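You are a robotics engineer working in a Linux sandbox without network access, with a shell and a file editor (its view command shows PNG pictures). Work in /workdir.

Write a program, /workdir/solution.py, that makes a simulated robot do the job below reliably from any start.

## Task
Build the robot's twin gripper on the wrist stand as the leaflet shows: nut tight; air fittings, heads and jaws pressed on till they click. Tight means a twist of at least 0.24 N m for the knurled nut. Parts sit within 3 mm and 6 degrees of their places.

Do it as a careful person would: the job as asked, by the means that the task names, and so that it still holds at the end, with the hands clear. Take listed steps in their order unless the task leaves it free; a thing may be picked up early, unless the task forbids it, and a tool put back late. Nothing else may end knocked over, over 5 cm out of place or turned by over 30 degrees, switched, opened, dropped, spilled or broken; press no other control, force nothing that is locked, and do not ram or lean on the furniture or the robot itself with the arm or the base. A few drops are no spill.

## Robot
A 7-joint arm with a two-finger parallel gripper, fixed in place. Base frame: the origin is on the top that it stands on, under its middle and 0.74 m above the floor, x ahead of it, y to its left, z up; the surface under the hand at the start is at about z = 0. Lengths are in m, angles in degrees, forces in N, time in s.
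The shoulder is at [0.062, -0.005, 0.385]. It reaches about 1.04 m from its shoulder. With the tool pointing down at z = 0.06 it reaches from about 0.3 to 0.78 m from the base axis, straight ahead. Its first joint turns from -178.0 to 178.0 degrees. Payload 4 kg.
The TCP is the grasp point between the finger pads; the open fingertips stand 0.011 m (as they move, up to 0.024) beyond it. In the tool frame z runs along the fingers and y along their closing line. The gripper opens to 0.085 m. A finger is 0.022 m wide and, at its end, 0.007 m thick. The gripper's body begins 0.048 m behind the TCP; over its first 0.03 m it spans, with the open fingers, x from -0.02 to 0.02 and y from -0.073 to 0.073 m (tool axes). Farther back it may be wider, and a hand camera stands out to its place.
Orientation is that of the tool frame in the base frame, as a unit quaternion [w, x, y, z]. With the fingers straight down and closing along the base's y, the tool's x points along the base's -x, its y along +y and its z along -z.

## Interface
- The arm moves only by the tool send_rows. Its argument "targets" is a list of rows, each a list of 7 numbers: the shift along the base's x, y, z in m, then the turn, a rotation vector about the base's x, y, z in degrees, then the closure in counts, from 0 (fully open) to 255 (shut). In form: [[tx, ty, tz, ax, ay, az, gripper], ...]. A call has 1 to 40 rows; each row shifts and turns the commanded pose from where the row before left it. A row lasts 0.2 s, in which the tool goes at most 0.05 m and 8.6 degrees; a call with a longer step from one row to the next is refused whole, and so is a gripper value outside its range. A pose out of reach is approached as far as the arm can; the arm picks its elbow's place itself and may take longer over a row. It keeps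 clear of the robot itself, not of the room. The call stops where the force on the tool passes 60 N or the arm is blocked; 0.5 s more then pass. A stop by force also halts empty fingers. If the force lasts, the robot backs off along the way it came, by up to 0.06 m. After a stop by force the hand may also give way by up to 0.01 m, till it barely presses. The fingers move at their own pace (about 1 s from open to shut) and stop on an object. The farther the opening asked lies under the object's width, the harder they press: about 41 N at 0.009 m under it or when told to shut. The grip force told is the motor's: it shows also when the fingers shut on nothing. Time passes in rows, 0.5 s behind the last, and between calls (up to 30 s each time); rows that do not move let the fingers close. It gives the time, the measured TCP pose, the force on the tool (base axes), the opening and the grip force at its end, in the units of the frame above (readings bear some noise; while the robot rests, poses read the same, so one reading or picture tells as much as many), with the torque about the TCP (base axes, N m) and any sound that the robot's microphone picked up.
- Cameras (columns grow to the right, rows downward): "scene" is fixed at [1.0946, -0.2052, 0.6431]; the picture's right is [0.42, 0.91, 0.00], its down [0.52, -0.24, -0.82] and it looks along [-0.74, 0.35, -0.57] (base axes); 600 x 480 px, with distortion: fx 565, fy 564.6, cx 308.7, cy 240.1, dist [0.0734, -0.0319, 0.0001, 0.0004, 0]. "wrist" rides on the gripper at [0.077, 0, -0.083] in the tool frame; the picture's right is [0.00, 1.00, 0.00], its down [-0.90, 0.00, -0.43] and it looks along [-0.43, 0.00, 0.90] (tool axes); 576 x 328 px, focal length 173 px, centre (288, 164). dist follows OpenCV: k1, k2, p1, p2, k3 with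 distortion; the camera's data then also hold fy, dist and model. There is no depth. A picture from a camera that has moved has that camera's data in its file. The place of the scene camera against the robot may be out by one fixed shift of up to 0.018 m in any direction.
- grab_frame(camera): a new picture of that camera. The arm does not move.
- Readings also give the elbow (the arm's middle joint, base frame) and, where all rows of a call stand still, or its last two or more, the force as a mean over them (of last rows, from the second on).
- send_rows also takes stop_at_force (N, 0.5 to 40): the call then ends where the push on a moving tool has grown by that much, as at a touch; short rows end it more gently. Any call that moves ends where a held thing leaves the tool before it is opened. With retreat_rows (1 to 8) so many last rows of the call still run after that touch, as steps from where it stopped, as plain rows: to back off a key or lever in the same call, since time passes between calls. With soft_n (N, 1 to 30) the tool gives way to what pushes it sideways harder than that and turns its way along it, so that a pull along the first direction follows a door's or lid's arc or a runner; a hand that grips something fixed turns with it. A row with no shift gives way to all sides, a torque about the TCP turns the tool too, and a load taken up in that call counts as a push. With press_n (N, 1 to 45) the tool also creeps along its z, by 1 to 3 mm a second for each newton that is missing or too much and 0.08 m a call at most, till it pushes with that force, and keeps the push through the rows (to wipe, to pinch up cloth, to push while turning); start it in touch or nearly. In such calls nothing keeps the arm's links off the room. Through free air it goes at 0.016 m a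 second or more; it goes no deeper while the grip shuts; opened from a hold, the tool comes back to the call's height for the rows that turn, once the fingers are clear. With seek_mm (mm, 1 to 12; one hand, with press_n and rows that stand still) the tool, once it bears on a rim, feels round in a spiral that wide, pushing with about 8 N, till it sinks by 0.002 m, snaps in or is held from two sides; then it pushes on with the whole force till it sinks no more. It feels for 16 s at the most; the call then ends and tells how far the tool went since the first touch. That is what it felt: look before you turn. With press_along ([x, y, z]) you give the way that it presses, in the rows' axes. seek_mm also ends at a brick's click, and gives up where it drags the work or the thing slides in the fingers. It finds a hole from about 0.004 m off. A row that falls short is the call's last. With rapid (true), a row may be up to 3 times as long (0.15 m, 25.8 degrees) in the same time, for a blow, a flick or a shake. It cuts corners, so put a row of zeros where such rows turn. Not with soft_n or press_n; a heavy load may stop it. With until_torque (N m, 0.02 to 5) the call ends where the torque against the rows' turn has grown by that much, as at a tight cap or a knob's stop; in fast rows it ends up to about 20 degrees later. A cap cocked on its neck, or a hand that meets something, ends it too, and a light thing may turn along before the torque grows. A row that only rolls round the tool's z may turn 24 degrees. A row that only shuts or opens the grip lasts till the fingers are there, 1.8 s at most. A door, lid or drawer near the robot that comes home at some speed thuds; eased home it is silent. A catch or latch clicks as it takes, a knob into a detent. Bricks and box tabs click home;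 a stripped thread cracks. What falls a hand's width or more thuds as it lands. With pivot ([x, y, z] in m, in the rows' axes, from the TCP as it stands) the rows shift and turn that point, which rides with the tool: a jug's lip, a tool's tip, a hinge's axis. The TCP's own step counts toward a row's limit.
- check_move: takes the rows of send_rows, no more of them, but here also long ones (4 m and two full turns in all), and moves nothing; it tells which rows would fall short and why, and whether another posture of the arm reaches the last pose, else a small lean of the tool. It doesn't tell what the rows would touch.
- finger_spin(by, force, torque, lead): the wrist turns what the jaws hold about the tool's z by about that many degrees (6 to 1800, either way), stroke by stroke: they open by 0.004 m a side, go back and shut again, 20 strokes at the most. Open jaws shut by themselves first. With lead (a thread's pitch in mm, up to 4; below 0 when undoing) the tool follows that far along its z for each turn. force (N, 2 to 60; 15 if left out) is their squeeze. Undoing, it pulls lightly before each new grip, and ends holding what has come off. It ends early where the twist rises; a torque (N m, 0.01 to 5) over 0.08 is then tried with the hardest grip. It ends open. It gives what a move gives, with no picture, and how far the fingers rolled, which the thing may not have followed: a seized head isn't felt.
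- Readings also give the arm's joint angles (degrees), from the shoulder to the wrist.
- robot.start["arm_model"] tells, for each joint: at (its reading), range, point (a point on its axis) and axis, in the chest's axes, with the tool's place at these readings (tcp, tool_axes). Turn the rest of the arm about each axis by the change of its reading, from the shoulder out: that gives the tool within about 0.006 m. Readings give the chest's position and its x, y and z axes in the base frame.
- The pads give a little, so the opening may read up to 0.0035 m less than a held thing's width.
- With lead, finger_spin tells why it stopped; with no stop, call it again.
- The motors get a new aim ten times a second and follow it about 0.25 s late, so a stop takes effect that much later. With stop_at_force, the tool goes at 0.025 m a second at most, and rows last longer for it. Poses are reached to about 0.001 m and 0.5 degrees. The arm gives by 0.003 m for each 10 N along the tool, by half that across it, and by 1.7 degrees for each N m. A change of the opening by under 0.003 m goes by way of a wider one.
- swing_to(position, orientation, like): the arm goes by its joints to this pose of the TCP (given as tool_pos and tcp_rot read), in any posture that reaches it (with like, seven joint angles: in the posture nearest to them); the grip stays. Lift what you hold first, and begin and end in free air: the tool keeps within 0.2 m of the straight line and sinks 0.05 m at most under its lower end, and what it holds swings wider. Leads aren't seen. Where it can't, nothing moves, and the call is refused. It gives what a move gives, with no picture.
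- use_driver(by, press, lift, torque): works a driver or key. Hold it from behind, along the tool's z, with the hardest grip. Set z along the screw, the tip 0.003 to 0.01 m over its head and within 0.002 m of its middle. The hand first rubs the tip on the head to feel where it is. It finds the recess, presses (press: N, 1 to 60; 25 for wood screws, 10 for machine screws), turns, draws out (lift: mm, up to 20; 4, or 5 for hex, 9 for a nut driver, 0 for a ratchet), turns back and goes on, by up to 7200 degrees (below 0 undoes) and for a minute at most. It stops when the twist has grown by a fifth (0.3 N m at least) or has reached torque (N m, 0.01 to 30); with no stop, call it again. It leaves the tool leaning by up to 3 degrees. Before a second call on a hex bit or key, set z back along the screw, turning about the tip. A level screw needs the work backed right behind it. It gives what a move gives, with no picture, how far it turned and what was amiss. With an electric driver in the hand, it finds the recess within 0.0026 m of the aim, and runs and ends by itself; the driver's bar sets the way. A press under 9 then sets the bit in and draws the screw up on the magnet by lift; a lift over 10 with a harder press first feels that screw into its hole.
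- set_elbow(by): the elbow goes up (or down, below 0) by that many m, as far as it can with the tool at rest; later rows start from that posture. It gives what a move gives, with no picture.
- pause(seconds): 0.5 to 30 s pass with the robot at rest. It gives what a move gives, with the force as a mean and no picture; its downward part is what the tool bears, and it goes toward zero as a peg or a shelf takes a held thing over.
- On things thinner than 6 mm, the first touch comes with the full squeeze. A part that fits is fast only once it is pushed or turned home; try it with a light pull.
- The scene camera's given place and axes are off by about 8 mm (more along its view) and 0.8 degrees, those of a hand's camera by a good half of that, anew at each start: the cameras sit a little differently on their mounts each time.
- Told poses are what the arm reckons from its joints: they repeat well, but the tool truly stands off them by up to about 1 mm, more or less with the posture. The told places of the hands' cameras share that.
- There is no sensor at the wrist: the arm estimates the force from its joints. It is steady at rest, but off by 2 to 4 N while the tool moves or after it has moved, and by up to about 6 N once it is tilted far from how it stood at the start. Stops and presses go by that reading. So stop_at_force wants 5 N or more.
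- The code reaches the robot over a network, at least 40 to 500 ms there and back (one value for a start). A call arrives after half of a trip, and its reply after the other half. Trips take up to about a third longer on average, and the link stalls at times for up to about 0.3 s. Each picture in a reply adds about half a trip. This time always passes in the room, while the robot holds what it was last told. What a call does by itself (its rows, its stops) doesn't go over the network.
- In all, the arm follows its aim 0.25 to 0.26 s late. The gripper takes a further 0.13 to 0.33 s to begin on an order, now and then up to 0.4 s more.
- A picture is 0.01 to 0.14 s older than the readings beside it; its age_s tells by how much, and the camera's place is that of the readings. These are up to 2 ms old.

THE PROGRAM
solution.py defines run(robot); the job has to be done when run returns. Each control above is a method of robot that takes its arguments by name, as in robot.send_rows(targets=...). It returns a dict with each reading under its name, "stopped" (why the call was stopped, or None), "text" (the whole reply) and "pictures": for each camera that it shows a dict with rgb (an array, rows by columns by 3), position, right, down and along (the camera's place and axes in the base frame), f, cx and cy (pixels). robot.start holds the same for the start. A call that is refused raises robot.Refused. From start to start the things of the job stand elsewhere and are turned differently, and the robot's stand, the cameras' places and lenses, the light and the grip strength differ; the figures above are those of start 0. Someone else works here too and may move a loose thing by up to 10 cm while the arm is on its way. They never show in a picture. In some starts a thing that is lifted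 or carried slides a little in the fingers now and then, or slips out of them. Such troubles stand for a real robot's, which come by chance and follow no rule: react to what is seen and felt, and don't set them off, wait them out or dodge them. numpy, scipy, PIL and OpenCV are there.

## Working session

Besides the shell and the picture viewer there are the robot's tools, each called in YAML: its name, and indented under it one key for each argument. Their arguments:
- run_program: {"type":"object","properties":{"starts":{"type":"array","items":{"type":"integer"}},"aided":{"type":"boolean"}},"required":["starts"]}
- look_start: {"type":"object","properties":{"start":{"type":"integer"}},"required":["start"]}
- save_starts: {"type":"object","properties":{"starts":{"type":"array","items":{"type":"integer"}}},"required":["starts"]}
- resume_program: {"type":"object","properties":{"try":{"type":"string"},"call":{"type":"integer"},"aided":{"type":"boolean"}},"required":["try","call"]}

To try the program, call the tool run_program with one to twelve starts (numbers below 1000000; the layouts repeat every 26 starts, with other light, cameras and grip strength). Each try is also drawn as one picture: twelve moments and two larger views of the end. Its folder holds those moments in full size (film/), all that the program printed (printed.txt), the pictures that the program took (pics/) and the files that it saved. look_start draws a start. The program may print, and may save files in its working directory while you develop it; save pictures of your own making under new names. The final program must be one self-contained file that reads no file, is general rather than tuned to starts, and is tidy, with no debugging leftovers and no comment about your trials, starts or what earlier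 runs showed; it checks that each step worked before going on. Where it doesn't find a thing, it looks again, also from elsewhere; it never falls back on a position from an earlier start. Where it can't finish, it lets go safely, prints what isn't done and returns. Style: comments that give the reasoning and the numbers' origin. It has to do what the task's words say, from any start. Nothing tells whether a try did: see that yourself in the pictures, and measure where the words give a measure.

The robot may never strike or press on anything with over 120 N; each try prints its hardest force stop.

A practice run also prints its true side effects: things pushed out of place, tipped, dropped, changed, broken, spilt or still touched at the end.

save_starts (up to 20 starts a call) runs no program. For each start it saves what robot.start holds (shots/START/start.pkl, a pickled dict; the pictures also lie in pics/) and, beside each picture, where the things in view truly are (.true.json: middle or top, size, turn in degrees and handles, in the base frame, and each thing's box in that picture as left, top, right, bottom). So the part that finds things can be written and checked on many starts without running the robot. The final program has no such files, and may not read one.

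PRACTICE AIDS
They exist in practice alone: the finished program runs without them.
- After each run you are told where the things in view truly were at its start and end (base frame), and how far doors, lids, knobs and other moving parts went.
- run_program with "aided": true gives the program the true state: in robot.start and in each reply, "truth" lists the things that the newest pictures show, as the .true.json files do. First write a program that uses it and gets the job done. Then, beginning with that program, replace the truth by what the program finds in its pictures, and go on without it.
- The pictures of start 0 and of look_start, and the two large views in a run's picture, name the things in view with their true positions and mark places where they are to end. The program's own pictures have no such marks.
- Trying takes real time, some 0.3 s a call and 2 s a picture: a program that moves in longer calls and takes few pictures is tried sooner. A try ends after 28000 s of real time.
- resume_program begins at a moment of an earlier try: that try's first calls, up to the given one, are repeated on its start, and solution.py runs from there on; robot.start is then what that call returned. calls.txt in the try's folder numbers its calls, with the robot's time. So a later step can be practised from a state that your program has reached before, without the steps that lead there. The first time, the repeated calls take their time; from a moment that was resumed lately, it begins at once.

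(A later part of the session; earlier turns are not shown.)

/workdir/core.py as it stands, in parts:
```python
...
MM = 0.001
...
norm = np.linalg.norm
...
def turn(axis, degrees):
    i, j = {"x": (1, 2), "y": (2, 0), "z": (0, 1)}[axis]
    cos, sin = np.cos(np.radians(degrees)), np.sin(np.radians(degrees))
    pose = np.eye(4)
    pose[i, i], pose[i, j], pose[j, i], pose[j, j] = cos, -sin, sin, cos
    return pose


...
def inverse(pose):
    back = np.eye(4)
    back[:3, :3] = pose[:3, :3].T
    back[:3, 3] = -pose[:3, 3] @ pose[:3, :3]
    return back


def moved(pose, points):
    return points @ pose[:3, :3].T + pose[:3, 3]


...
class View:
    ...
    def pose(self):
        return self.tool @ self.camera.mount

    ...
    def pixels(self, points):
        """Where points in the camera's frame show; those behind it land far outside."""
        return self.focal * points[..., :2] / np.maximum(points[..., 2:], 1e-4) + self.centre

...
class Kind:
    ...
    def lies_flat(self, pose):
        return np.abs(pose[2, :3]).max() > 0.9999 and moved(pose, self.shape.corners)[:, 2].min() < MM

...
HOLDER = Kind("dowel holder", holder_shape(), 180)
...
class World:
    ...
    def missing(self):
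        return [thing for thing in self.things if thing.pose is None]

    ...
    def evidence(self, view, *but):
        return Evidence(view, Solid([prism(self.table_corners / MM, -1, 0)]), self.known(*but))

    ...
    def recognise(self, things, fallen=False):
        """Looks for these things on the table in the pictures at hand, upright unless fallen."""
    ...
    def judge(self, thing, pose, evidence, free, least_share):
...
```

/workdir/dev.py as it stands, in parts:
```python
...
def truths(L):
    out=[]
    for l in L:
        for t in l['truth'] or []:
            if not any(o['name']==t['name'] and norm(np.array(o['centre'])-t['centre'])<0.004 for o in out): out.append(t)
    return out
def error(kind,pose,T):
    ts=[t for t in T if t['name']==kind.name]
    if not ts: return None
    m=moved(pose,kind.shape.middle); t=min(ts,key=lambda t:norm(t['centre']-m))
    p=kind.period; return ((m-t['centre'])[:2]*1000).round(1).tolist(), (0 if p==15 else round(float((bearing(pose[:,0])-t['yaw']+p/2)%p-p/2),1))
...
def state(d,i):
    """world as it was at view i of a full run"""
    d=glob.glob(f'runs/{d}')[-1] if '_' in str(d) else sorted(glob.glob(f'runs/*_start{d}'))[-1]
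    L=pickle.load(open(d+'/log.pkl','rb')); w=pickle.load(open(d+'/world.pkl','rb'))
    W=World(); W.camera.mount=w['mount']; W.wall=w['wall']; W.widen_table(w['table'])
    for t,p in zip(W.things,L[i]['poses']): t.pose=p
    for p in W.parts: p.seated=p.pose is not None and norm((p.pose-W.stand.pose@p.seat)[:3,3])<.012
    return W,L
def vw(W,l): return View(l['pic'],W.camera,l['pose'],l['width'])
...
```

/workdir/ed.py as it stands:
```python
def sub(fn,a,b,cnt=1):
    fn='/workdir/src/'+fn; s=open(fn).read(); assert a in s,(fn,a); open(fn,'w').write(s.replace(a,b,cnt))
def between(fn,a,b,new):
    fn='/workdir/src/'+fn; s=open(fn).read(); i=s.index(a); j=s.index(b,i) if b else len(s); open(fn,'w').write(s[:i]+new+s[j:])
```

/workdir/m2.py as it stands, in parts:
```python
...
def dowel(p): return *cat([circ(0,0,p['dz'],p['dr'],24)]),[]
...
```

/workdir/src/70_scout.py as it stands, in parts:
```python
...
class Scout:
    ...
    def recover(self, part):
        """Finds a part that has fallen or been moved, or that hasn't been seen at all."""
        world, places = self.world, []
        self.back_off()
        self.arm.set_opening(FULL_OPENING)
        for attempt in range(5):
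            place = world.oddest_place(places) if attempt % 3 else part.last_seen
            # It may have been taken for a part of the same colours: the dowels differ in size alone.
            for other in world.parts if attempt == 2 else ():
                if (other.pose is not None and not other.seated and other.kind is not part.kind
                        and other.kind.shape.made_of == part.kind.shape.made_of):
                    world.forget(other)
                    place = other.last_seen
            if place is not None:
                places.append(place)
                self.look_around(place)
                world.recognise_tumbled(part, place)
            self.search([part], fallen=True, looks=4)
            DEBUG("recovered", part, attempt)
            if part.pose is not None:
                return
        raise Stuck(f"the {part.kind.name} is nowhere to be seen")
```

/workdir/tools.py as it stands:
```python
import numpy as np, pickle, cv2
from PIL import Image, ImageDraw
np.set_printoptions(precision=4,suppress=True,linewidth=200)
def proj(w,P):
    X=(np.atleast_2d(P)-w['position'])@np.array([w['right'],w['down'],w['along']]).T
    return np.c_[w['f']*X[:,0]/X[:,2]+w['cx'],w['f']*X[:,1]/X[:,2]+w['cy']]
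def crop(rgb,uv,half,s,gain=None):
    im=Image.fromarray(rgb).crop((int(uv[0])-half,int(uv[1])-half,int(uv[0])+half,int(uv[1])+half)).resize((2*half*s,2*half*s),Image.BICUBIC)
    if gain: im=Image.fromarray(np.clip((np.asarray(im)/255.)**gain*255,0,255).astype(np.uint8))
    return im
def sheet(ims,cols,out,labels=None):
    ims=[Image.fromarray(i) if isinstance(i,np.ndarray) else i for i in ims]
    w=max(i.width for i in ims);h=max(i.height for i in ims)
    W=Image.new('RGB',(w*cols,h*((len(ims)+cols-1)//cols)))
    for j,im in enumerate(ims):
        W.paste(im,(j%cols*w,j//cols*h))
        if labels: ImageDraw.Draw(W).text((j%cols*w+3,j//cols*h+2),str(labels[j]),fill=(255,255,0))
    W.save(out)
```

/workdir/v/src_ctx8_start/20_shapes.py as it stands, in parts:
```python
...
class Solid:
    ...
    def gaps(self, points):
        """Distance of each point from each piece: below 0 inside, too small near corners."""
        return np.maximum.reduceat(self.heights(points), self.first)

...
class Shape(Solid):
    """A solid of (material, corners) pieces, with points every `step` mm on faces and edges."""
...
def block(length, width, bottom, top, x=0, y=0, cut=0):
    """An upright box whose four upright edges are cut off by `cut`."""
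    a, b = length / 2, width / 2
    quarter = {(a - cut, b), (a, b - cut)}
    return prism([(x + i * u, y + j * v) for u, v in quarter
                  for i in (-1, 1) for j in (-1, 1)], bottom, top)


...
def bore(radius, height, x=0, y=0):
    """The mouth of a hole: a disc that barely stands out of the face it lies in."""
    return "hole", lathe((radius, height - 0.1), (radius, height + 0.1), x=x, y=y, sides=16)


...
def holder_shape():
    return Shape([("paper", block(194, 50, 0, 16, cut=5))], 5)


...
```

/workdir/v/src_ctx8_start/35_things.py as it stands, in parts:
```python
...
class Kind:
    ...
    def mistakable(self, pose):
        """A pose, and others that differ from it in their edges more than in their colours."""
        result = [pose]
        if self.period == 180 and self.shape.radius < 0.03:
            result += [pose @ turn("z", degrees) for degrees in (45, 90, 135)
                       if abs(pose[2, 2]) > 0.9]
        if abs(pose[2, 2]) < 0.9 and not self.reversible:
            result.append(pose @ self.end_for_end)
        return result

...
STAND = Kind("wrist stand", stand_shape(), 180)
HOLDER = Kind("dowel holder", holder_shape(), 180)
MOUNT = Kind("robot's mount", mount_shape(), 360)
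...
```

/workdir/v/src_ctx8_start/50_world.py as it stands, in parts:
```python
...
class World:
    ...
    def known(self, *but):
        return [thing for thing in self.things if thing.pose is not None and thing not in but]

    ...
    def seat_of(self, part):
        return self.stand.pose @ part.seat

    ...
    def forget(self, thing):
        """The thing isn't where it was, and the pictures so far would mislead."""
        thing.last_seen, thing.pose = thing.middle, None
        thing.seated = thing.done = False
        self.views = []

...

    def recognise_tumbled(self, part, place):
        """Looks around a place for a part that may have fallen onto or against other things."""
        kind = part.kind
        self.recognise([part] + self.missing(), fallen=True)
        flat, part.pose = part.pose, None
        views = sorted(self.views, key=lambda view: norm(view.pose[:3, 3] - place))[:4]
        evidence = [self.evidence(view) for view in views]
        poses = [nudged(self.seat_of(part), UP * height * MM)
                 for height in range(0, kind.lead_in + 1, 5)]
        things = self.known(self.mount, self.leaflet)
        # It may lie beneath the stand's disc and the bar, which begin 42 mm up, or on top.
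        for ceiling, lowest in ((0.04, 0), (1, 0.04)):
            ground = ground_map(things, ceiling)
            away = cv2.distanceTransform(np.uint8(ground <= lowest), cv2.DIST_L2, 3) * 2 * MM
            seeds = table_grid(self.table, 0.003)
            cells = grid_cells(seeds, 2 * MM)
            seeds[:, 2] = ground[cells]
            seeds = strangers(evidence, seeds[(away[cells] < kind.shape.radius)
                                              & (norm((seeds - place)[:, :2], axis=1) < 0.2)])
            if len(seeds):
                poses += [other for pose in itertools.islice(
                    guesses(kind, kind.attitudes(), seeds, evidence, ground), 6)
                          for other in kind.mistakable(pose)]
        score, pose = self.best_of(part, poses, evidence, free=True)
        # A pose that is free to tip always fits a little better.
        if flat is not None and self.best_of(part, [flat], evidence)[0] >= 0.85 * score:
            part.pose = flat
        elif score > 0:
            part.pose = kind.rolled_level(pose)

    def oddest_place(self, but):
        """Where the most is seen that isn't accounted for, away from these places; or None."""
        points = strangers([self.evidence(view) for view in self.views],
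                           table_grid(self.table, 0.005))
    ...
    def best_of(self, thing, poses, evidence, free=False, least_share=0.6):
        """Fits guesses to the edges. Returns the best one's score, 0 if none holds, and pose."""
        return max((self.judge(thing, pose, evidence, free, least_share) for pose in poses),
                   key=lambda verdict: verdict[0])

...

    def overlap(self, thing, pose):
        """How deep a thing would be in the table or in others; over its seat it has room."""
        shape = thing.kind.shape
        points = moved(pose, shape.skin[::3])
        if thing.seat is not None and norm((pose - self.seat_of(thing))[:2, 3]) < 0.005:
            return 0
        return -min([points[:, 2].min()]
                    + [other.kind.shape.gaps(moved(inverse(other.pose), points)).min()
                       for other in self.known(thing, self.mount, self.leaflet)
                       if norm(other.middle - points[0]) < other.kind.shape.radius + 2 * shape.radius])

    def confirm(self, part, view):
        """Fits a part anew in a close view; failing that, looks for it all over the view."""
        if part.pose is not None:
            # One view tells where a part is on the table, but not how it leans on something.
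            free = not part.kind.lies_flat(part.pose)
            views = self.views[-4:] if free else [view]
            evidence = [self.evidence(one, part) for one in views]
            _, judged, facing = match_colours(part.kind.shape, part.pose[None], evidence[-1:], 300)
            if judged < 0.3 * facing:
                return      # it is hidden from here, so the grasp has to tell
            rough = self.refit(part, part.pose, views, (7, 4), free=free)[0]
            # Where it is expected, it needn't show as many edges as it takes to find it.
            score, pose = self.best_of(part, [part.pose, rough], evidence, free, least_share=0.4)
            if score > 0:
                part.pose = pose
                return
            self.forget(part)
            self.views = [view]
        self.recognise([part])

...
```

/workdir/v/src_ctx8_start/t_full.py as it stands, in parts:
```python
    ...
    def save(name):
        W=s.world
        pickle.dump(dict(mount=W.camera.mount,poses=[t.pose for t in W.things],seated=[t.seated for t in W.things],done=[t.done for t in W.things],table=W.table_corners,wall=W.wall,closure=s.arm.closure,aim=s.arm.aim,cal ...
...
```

View /workdir/v/a.png

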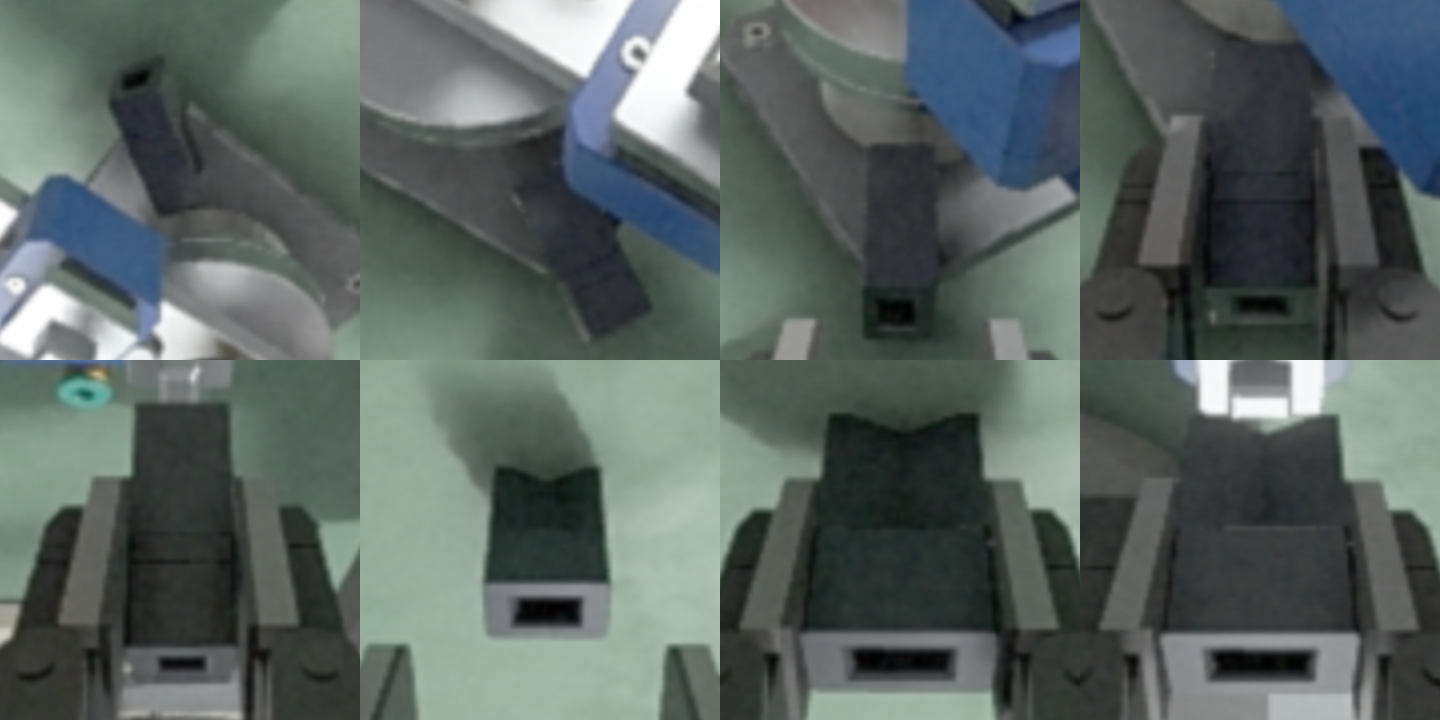

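```bash
cd /workdir; export OMP_NUM_THREADS=1; cat > t23.py <<'E'
from dev import *
import re,sys
np.set_printoptions(precision=2,suppress=True,linewidth=200)
rows=[]
for d in sorted(glob.glob('runs/02[3-7]_start*')):
    name=d.split('/')[1]
    try: log=open(d+'/log.txt').read()
    except: continue
    hits=re.findall(r'confirm v(\d+) (black vee jaw|white vee jaw|knurled nut|air fitting|\w+ gripper head) \[([^\]]*)\]',log)
    L=None
    for i,kn,p in hits:
        if 'jaw' not in kn and len(sys.argv)<2: continue
        i=int(i); p=np.array(p.split(),float)/1000
        if L is None:
            try: W,L=state(name,i)
            except Exception: break
        for t,q in zip(W.things,L[i]['poses']): t.pose=q
        part=min((t for t in W.parts if t.kind.name==kn and t.pose is not None),key=lambda t:norm(t.pose[:3,3]-p))
        ts=[t for t in L[i]['truth'] or [] if t['name']==kn]
        if not ts: continue
        t=min(ts,key=lambda t:norm(t['centre']-part.middle))
        if norm(t['centre']-part.middle)>.004: continue
        ev=[W.evidence(vw(W,L[i]),part)]; out=[]
        def D(*a):
            if not isinstance(a[0],str): out.append(a[2:5])
        core.DEBUG=D
        free=not part.kind.lies_flat(part.pose)
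        a=W.judge(part,part.pose,ev,free,.4)[0]; b=W.judge(part,part.pose@part.kind.end_for_end,ev,free,.4)[0]
        rows.append((b/max(a,1),name,i,kn,t['tilt'],round(part.pose[2,2],1),round(a),round(b),np.array(out).tolist() and np.array(out).round(2).tolist()))
rows.sort(key=lambda r:-r[0])
print(len(rows))
for r in rows[:32]: print(round(r[0],2),*r[1:])
print(np.percentile([r[0] for r in rows],[10,50,75,90]))
E
time python t23.py
```

```text
112
1.48 027_start200 99 black vee jaw 180 1.0 712 1058 [[988.95, 1305.44, 0.72], [1113.78, 1301.53, 0.95]]
1.45 027_start200 120 black vee jaw 180 1.0 628 909 [[936.69, 1310.81, 0.67], [1020.99, 1311.35, 0.89]]
1.45 027_start200 113 black vee jaw 180 1.0 707 1022 [[1024.57, 1299.81, 0.69], [1076.23, 1298.3, 0.95]]
1.43 027_start200 106 black vee jaw 180 1.0 704 1006 [[1015.95, 1309.82, 0.69], [1068.07, 1308.91, 0.94]]
1.4 027_start200 127 black vee jaw 180 1.0 359 504 [[499.98, 594.25, 0.72], [543.85, 647.86, 0.93]]
1.38 027_start200 134 black vee jaw 180 1.0 692 956 [[1017.05, 1304.28, 0.68], [1051.04, 1302.88, 0.91]]
1.08 027_start200 92 black vee jaw 90 -0.0 379 408 [[475.35, 505.76, 0.8], [477.33, 491.1, 0.86]]
0.9 026_start176 43 black vee jaw 90 0.0 1412 1269 [[1489.88, 1530.95, 0.95], [1478.44, 1533.08, 0.86]]
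0.88 026_start176 37 black vee jaw 90 -0.0 1347 1188 [[1467.81, 1523.05, 0.92], [1430.46, 1523.7, 0.83]]
0.86 026_start176 46 black vee jaw 90 0.0 1477 1266 [[1490.93, 1525.92, 0.99], [1457.81, 1526.58, 0.87]]
0.84 024_start169 18 black vee jaw 0 1.0 775 653 [[848.64, 1105.33, 0.91], [846.1, 1074.63, 0.77]]
0.84 026_start176 4 black vee jaw 90 -0.0 1145 962 [[1304.8, 1567.16, 0.88], [1297.16, 1564.34, 0.74]]
0.84 026_start176 40 black vee jaw 90 0.0 1435 1203 [[1488.88, 1530.16, 0.96], [1468.34, 1530.58, 0.82]]
0.84 026_start176 49 black vee jaw 90 0.0 1450 1212 [[1476.49, 1513.89, 0.98], [1450.24, 1514.65, 0.84]]
0.82 026_start176 52 black vee jaw 90 0.0 1450 1193 [[1490.45, 1536.14, 0.97], [1429.76, 1536.54, 0.83]]
0.77 027_start180 144 black vee jaw 0 1.0 746 573 [[847.83, 1107.67, 0.88], [790.3, 1056.51, 0.73]]
0.76 024_start178 58 black vee jaw 0 1.0 1148 877 [[1198.28, 1315.06, 0.96], [1105.26, 1278.17, 0.79]]
0.76 027_start184 70 white vee jaw 90 0.0 1265 956 [[1274.25, 1295.57, 0.99], [1259.36, 1278.9, 0.76]]
0.76 024_start168 76 black vee jaw 0 1.0 720 544 [[862.29, 1148.55, 0.83], [754.01, 1122.81, 0.72]]
0.75 026_start176 22 black vee jaw 90 0.0 980 739 [[1105.41, 1297.35, 0.89], [1102.49, 1283.03, 0.67]]
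0.75 026_start176 31 black vee jaw 90 0.0 978 732 [[1116.36, 1302.37, 0.88], [1111.94, 1287.65, 0.66]]
0.74 026_start176 16 black vee jaw 90 0.0 955 703 [[1112.12, 1297.4, 0.86], [1105.41, 1282.25, 0.64]]
0.72 026_start176 7 black vee jaw 90 0.0 965 698 [[1101.0, 1285.4, 0.88], [1071.74, 1270.99, 0.65]]
0.72 026_start176 28 black vee jaw 90 -0.0 954 684 [[1076.38, 1304.64, 0.89], [1060.86, 1288.75, 0.65]]
0.71 027_start200 151 black vee jaw 0 1.0 873 616 [[918.51, 1208.59, 0.95], [940.26, 1208.5, 0.66]]
0.7 026_start176 13 black vee jaw 90 0.0 961 677 [[1114.66, 1300.2, 0.86], [1056.44, 1285.08, 0.64]]
0.69 026_start176 19 black vee jaw 90 0.0 988 682 [[1134.64, 1303.02, 0.87], [1100.56, 1288.06, 0.62]]
0.69 026_start176 10 black vee jaw 90 0.0 979 672 [[1136.18, 1311.6, 0.86], [1101.71, 1296.61, 0.61]]
0.66 027_start183 78 black vee jaw 0 1.0 1222 809 [[1233.8, 1457.15, 0.99], [1228.19, 1442.7, 0.66]]
0.66 027_start186 84 white vee jaw 0 1.0 665 438 [[746.07, 765.36, 0.89], [628.03, 776.99, 0.7]]
0.65 027_start184 122 white vee jaw 90 0.0 1444 936 [[1458.0, 1466.86, 0.99], [1385.6, 1459.85, 0.68]]
0.64 025_start176 4 black vee jaw 0 1.0 424 271 [[583.54, 677.32, 0.73], [463.65, 692.01, 0.58]]
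[0.48 0.56 0.67 0.84]
real	0m9.340s
user	0m8.780s
sys	0m0.439s
```

```bash
cd /workdir; export OMP_NUM_THREADS=1; python t23.py all | head -14 | cut -c1-150; python - <<'E'
from dev import *
tiles=[]
for d in ('027_start182','027_start180','027_start183','027_start184','027_start185','027_start186','027_start200'):
    W,L=state(d,20)
    if W.holder.pose is None: print(d,'none'); continue
    best=None
    for l in L:
        v=vw(W,l); c=moved(inverse(v.pose),moved(W.holder.pose,HOLDER.shape.corners)); u=v.pixels(c)
        if ((u>0)&(u<v.size*[1,.62])).all():
            a=ConvexHull(u).volume
            if best is None or a>best[0]: best=a,v
    if best is None: continue
    v=best[1]; xs,ys=np.meshgrid(np.arange(-100,100,.25),np.arange(30,-30,-.25))
    P=moved(inverse(v.pose)@W.holder.pose,np.stack([xs,ys,xs*0+16],-1)*MM)
    tiles.append(cv2.remap(v.image,np.float32(v.pixels(P)),None,cv2.INTER_CUBIC))
im=np.vstack(tiles).clip(0,255).astype('u1'); im[:,::40]=(255,0,0)
Image.fromarray(im).save('v/a.png')
E
```

```text
255
122.21 027_start200 62 air fitting 90 0.0 0 122 [[343.29, 450.21, 0.83], [221.81, 440.05, 0.55]]
1.48 027_start200 99 black vee jaw 180 1.0 712 1058 [[988.95, 1305.44, 0.72], [1113.78, 1301.53, 0.95]]
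1.45 027_start200 120 black vee jaw 180 1.0 628 909 [[936.69, 1310.81, 0.67], [1020.99, 1311.35, 0.89]]
1.45 027_start200 113 black vee jaw 180 1.0 707 1022 [[1024.57, 1299.81, 0.69], [1076.23, 1298.3, 0.95]]
1.43 027_start200 106 black vee jaw 180 1.0 704 1006 [[1015.95, 1309.82, 0.69], [1068.07, 1308.91, 0.94]]
1.4 027_start200 127 black vee jaw 180 1.0 359 504 [[499.98, 594.25, 0.72], [543.85, 647.86, 0.93]]
1.38 027_start200 134 black vee jaw 180 1.0 692 956 [[1017.05, 1304.28, 0.68], [1051.04, 1302.88, 0.91]]
1.08 027_start200 92 black vee jaw 90 -0.0 379 408 [[475.35, 505.76, 0.8], [477.33, 491.1, 0.86]]
0.9 026_start176 43 black vee jaw 90 0.0 1412 1269 [[1489.88, 1530.95, 0.95], [1478.44, 1533.08, 0.86]]
0.88 026_start176 37 black vee jaw 90 -0.0 1347 1188 [[1467.81, 1523.05, 0.92], [1430.46, 1523.7, 0.83]]
0.86 026_start176 46 black vee jaw 90 0.0 1477 1266 [[1490.93, 1525.92, 0.99], [1457.81, 1526.58, 0.87]]
0.84 024_start169 18 black vee jaw 0 1.0 775 653 [[848.64, 1105.33, 0.91], [846.1, 1074.63, 0.77]]
0.84 026_start176 4 black vee jaw 90 -0.0 1145 962 [[1304.8, 1567.16, 0.88], [1297.16, 1564.34, 0.74]]
```

View /workdir/v/a.png

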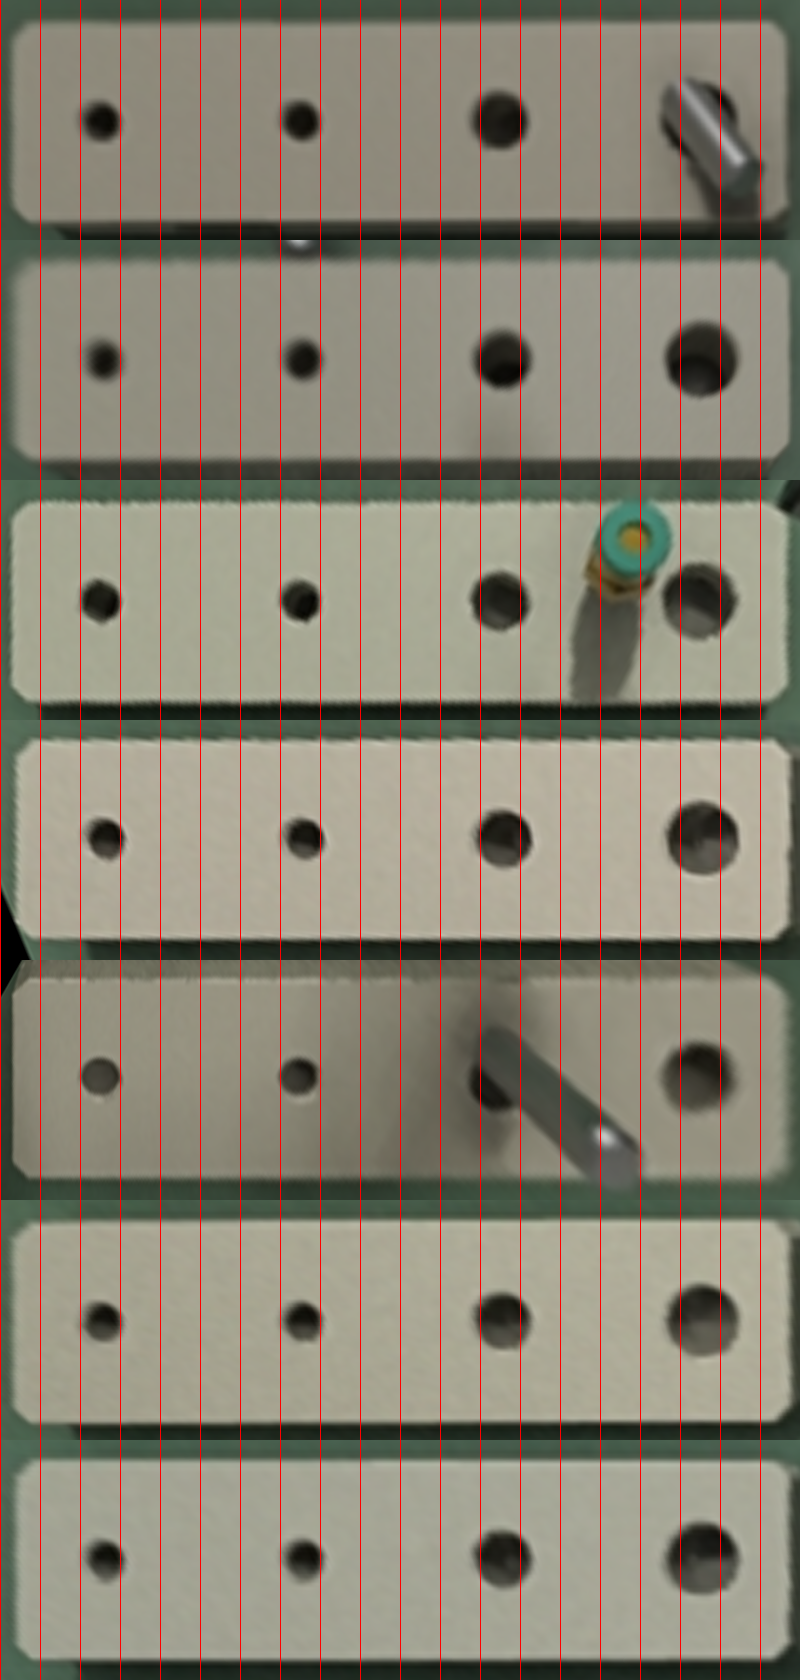

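```bash
cd /workdir; export OMP_NUM_THREADS=1; cp -r src v/src_ctx9_start; python - <<'E'
from ed import *
sub('20_shapes.py','''    return Shape([("paper", block(194, 50, 0, 16, cut=5))], 5)''','''    holes = ((5, -75), (5, -25), (7.3, 25), (9.3, 75))
    return Shape([("paper", block(194, 50, 0, 16, cut=5))]
                 + [bore(radius, 16, x) for radius, x in holes], 5)''')
sub('35_things.py','HOLDER = Kind("dowel holder", holder_shape(), 180)','HOLDER = Kind("dowel holder", holder_shape(), 360)')
sub('35_things.py','''        if abs(pose[2, 2]) < 0.9 and not self.reversible:
            result.append(pose @ self.end_for_end)''','''        if self is HOLDER:
            result.append(pose @ turn("z", 180))
        if abs(pose[2, 2]) < 0.9 and not self.reversible:
            result.append(pose @ self.end_for_end)''')
sub('50_world.py','''    def recognise_tumbled(self, part, place):''','''    def recognise_tumbled(self, part, place, least_share):''')
sub('50_world.py','''self.best_of(part, poses, evidence, free=True)''','''self.best_of(part, poses, evidence, True, least_share)''')
between('50_world.py','    def overlap(self','    def confirm(self','''    def overlap(self, thing, pose):
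        """How deep a thing would be in the table or in others.

        Over its seat it has room, and so it may have in the holder, whose holes take a dowel.
        """
        shape = thing.kind.shape
        points = moved(pose, shape.skin[::3])
        if thing.seat is not None and norm((pose - self.seat_of(thing))[:2, 3]) < 0.005:
            return 0
        near = [other for other in self.known(thing, self.mount, self.leaflet, self.holder)
                if norm(other.middle - points[0]) < other.kind.shape.radius + 2 * shape.radius]
        return -min([points[:, 2].min()]
                    + [other.kind.shape.gaps(moved(inverse(other.pose), points)).min()
                       for other in near])

''')
sub('50_world.py','''            if score > 0:
                part.pose = pose
                return
            self.forget(part)''','''            if score > 0:
                # A jaw that was found with one end hidden may have been taken end for end.
                turned = self.judge(part, pose @ part.kind.end_for_end, evidence, free, 0.6)
                part.pose = turned[1] if turned[0] > score and not part.kind.reversible else pose
                return
            self.forget(part)''')
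sub('70_scout.py','''                world.recognise_tumbled(part, place)''','''                # Back at the likeliest place, fewer edges will do: it may lie in shade or glare.
                world.recognise_tumbled(part, place, 0.6 if attempt < 3 else 0.4)''')
E
grep -n "def between" -A8 ed.py; ./build.sh; sed -n '/def overlap/,/def calibrate/p' src/50_world.py | head -30; python - <<'E'
from dev import *
np.set_printoptions(precision=2,suppress=True,linewidth=200)
W,L=state('027_start182',52)
W.views=[vw(W,L[i]) for i in (48,49,50,51)]
part=W.parts[1]
def D(*a):
    if not isinstance(a[0],str): print(moved(a[1],a[0].kind.shape.middle)*1000,a[1][:3,2],np.array(a[2:],float)*[1,1,1,1,1,1000])
core.DEBUG=D
W.recognise_tumbled(part,np.array([.61,.284,.07]),.6)
print(part.pose)
E
```

```text
3:def between(fn,a,b,new):
4-    fn='/workdir/src/'+fn; s=open(fn).read(); i=s.index(a); j=s.index(b,i) if b else len(s); open(fn,'w').write(s[:i]+new+s[j:])
    def overlap(self, thing, pose):
        """How deep a thing would be in the table or in others.

        Over its seat it has room, and so it may have in the holder, whose holes take a dowel.
        """
        shape = thing.kind.shape
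        points = moved(pose, shape.skin[::3])
        if thing.seat is not None and norm((pose - self.seat_of(thing))[:2, 3]) < 0.005:
            return 0
        near = [other for other in self.known(thing, self.mount, self.leaflet, self.holder)
                if norm(other.middle - points[0]) < other.kind.shape.radius + 2 * shape.radius]
        return -min([points[:, 2].min()]
                    + [other.kind.shape.gaps(moved(inverse(other.pose), points)).min()
                       for other in near])

    def confirm(self, part, view):
        """Fits a part anew in a close view; failing that, looks for it all over the view."""
        if part.pose is not None:
            # One view tells where a part is on the table, but not how it leans on something.
            free = not part.kind.lies_flat(part.pose)
            views = self.views[-4:] if free else [view]
            evidence = [self.evidence(one, part) for one in views]
            _, judged, facing = match_colours(part.kind.shape, part.pose[None], evidence[-1:], 300)
            if judged < 0.3 * facing:
                return      # it is hidden from here, so the grasp has to tell
            rough = self.refit(part, part.pose, views, (7, 4), free=free)[0]
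            # Where it is expected, it needn't show as many edges as it takes to find it.
            score, pose = self.best_of(part, [part.pose, rough], evidence, free, least_share=0.4)
            if score > 0:
                # A jaw that was found with one end hidden may have been taken end for end.
[636.65 315.93  16.  ] [0. 0. 1.] [287.39 395.38   0.48   0.77   0.36  -0.  ]
[497.52 206.31  16.  ] [0. 0. 1.] [ 63.55 188.37   0.14   0.51   0.13   4.93]
[447.03 231.59  16.  ] [0. 0. 1.] [  8.5  104.31   0.37   0.25   0.03   4.93]
[495.02 209.08   6.  ] [0.3  0.96 0.  ] [182.68 251.23   0.39   0.53   0.06   4.98]
[502.74 242.38   6.  ] [-0.63  0.78  0.  ] [45.46 85.29  0.34  0.16  0.05  4.95]
[445.5  226.32   6.  ] [-0.95 -0.32  0.  ] [37.9  96.12  0.34  0.31  0.03  4.98]
[641.58 305.11  20.79] [ 0.56 -0.77 -0.29] [703.76 713.     0.8    0.68   0.19 -10.83]
[642.73 306.26  19.78] [-0.66  0.67  0.35] [650.26 662.71   0.62   0.74   0.17  -9.32]
[642.68 306.22  19.97] [-0.66  0.67  0.34] [646.73 653.26   0.65   0.71   0.17  -9.47]
[642.24 308.92  21.04] [ 0.61 -0.77  0.19] [579.56 708.87   0.55   0.75   0.12 -12.6 ]
[643.07 306.27  19.02] [ 0.65 -0.69 -0.32] [645.36 658.8    0.58   0.79   0.15  -9.04]
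[638.07 313.88  20.99] [0.74 0.57 0.35] [206.63 820.35   0.41   0.73   0.23 -10.53]
[506.81 226.43  15.74] [ 0.13  0.75 -0.65] [ 90.68 208.36   0.29   0.56   0.17   4.8 ]
[488.59 228.18  65.64] [-0.77  0.56  0.3 ] [ 85.79 130.24   0.16   0.3    0.02  -1.15]
[509.62 228.65  66.68] [ 0.12 -0.97  0.19] [130.42 210.75   0.25   0.45   0.07 -12.52]
[501.75 215.95  61.69] [-0.12  0.99 -0.08] [ 78.74 158.13   0.26   0.44   0.07  -2.  ]
[500.46 229.85  64.53] [0.3  0.81 0.5 ] [116.3  162.73   0.35   0.43   0.07  -0.61]
[496.84 230.53  72.79] [ 0.52 -0.25  0.82] [113.78 178.38   0.22   0.32   0.03  -3.57]
[[ 0.17 -0.81  0.56  0.63]
 [-0.24 -0.59 -0.77  0.32]
 [ 0.96 -0.   -0.29  0.03]
 [ 0.    0.    0.    1.  ]]
```

```bash
cd /workdir; export OMP_NUM_THREADS=1; cat > t24.py <<'E'
# replay recognise on the first 8 views of full runs
from dev import *
import sys
np.set_printoptions(precision=1,suppress=True,linewidth=200)
for d in sys.argv[1:]:
    name=d.split('/')[-1]
    try: W,L=state(name,8)
    except Exception as e: print(name,e); continue
    if L[8]['poses'][2] is None: continue
    for t in W.parts+[W.holder]: t.pose=None; t.seated=False
    W.views=[vw(W,l) for l in L[:8]]; T=truths(L[:8]); t0=time.time()
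    W.recognise(W.missing())
    out=[]
    for t in W.parts+[W.holder]:
        if t.pose is None: out.append('-'+t.kind.name); continue
        e=error(t.kind,t.pose,T)
        if t is W.holder: out.append(f'H{e}')
        elif e is None or norm(e[0])>3 or abs(e[1])>6: out.append(f'!{t.kind.name}{e}')
    print(name,round(time.time()-t0),'; '.join(out),flush=True)
E
(python t24.py runs/021_start1* > v/r1.txt &  python t24.py runs/024_start1* runs/027_start18[0-3] > v/r2.txt; wait); cat v/r1.txt v/r2.txt
```

```text
021_start156 24 -thick dowel; -thin dowel; -thick washer; -orange gripper head; H([0.2, 0.3], -180.0)
021_start157 16 -thin dowel; H([-1.4, -0.8], 179.6)
021_start158 17 -thin dowel; H([-0.8, -0.4], -180.0)
021_start159 16 H([-0.6, 0.0], -179.9)
021_start160 16 -thin dowel; -black vee jaw; H([1.3, -0.4], -180.0)
021_start161 15 -thin dowel; -thick washer; H([-0.4, 0.8], -179.9)
021_start162 22 H([0.0, -0.3], 180.0)
021_start163 17 H([-0.7, 0.7], -179.9)
021_start164 17 H([-0.1, -0.4], 179.9)
021_start165 15 -blue gripper head; H([-0.4, -0.0], 180.0)
021_start166 14 H([-0.2, 0.4], 180.0)
021_start167 15 -thin dowel; H([-1.1, 0.0], 179.9)
024_start168 17 -blue gripper head; H([-0.3, 0.4], -179.8)
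024_start169 20 -thick dowel; H([-0.9, 0.5], -180.0)
024_start170 15 H([-0.7, -0.9], 179.9)
024_start171 18 H([-1.3, -0.4], 179.9)
024_start172 16 -thin dowel; H([-0.7, 0.1], 179.9)
024_start173 18 -thick dowel; -thin dowel; -orange gripper head; H([-0.2, -0.9], 179.8)
024_start174 15 !black vee jaw([0.0, 0.6], 7.7); H([-0.1, -0.7], -180.0)
024_start175 18 !air fitting([4.2, 1.0], 0); !orange gripper head([3.8, 1.8], 0.4); H([2.0, 1.4], -179.6)
024_start176 17 -thick dowel; H([0.5, -0.4], -179.9)
024_start177 18 -thick dowel; -blue gripper head; H([-0.2, -0.4], -180.0)
024_start178 17 H([-0.3, -0.1], 179.9)
024_start179 18 -thick dowel; !thin dowel([-114.3, -294.9], 0); H([-0.9, 1.7], -179.9)
027_start180 15 H([0.0, 0.0], -180.0)
027_start181 21 H([0.2, 0.2], 179.9)
027_start182 23 -thick dowel; -thin dowel; -thick washer; -orange gripper head; H([-0.3, -0.2], 179.9)
027_start183 17 -thin dowel; H([-0.7, -0.3], 179.9)
```

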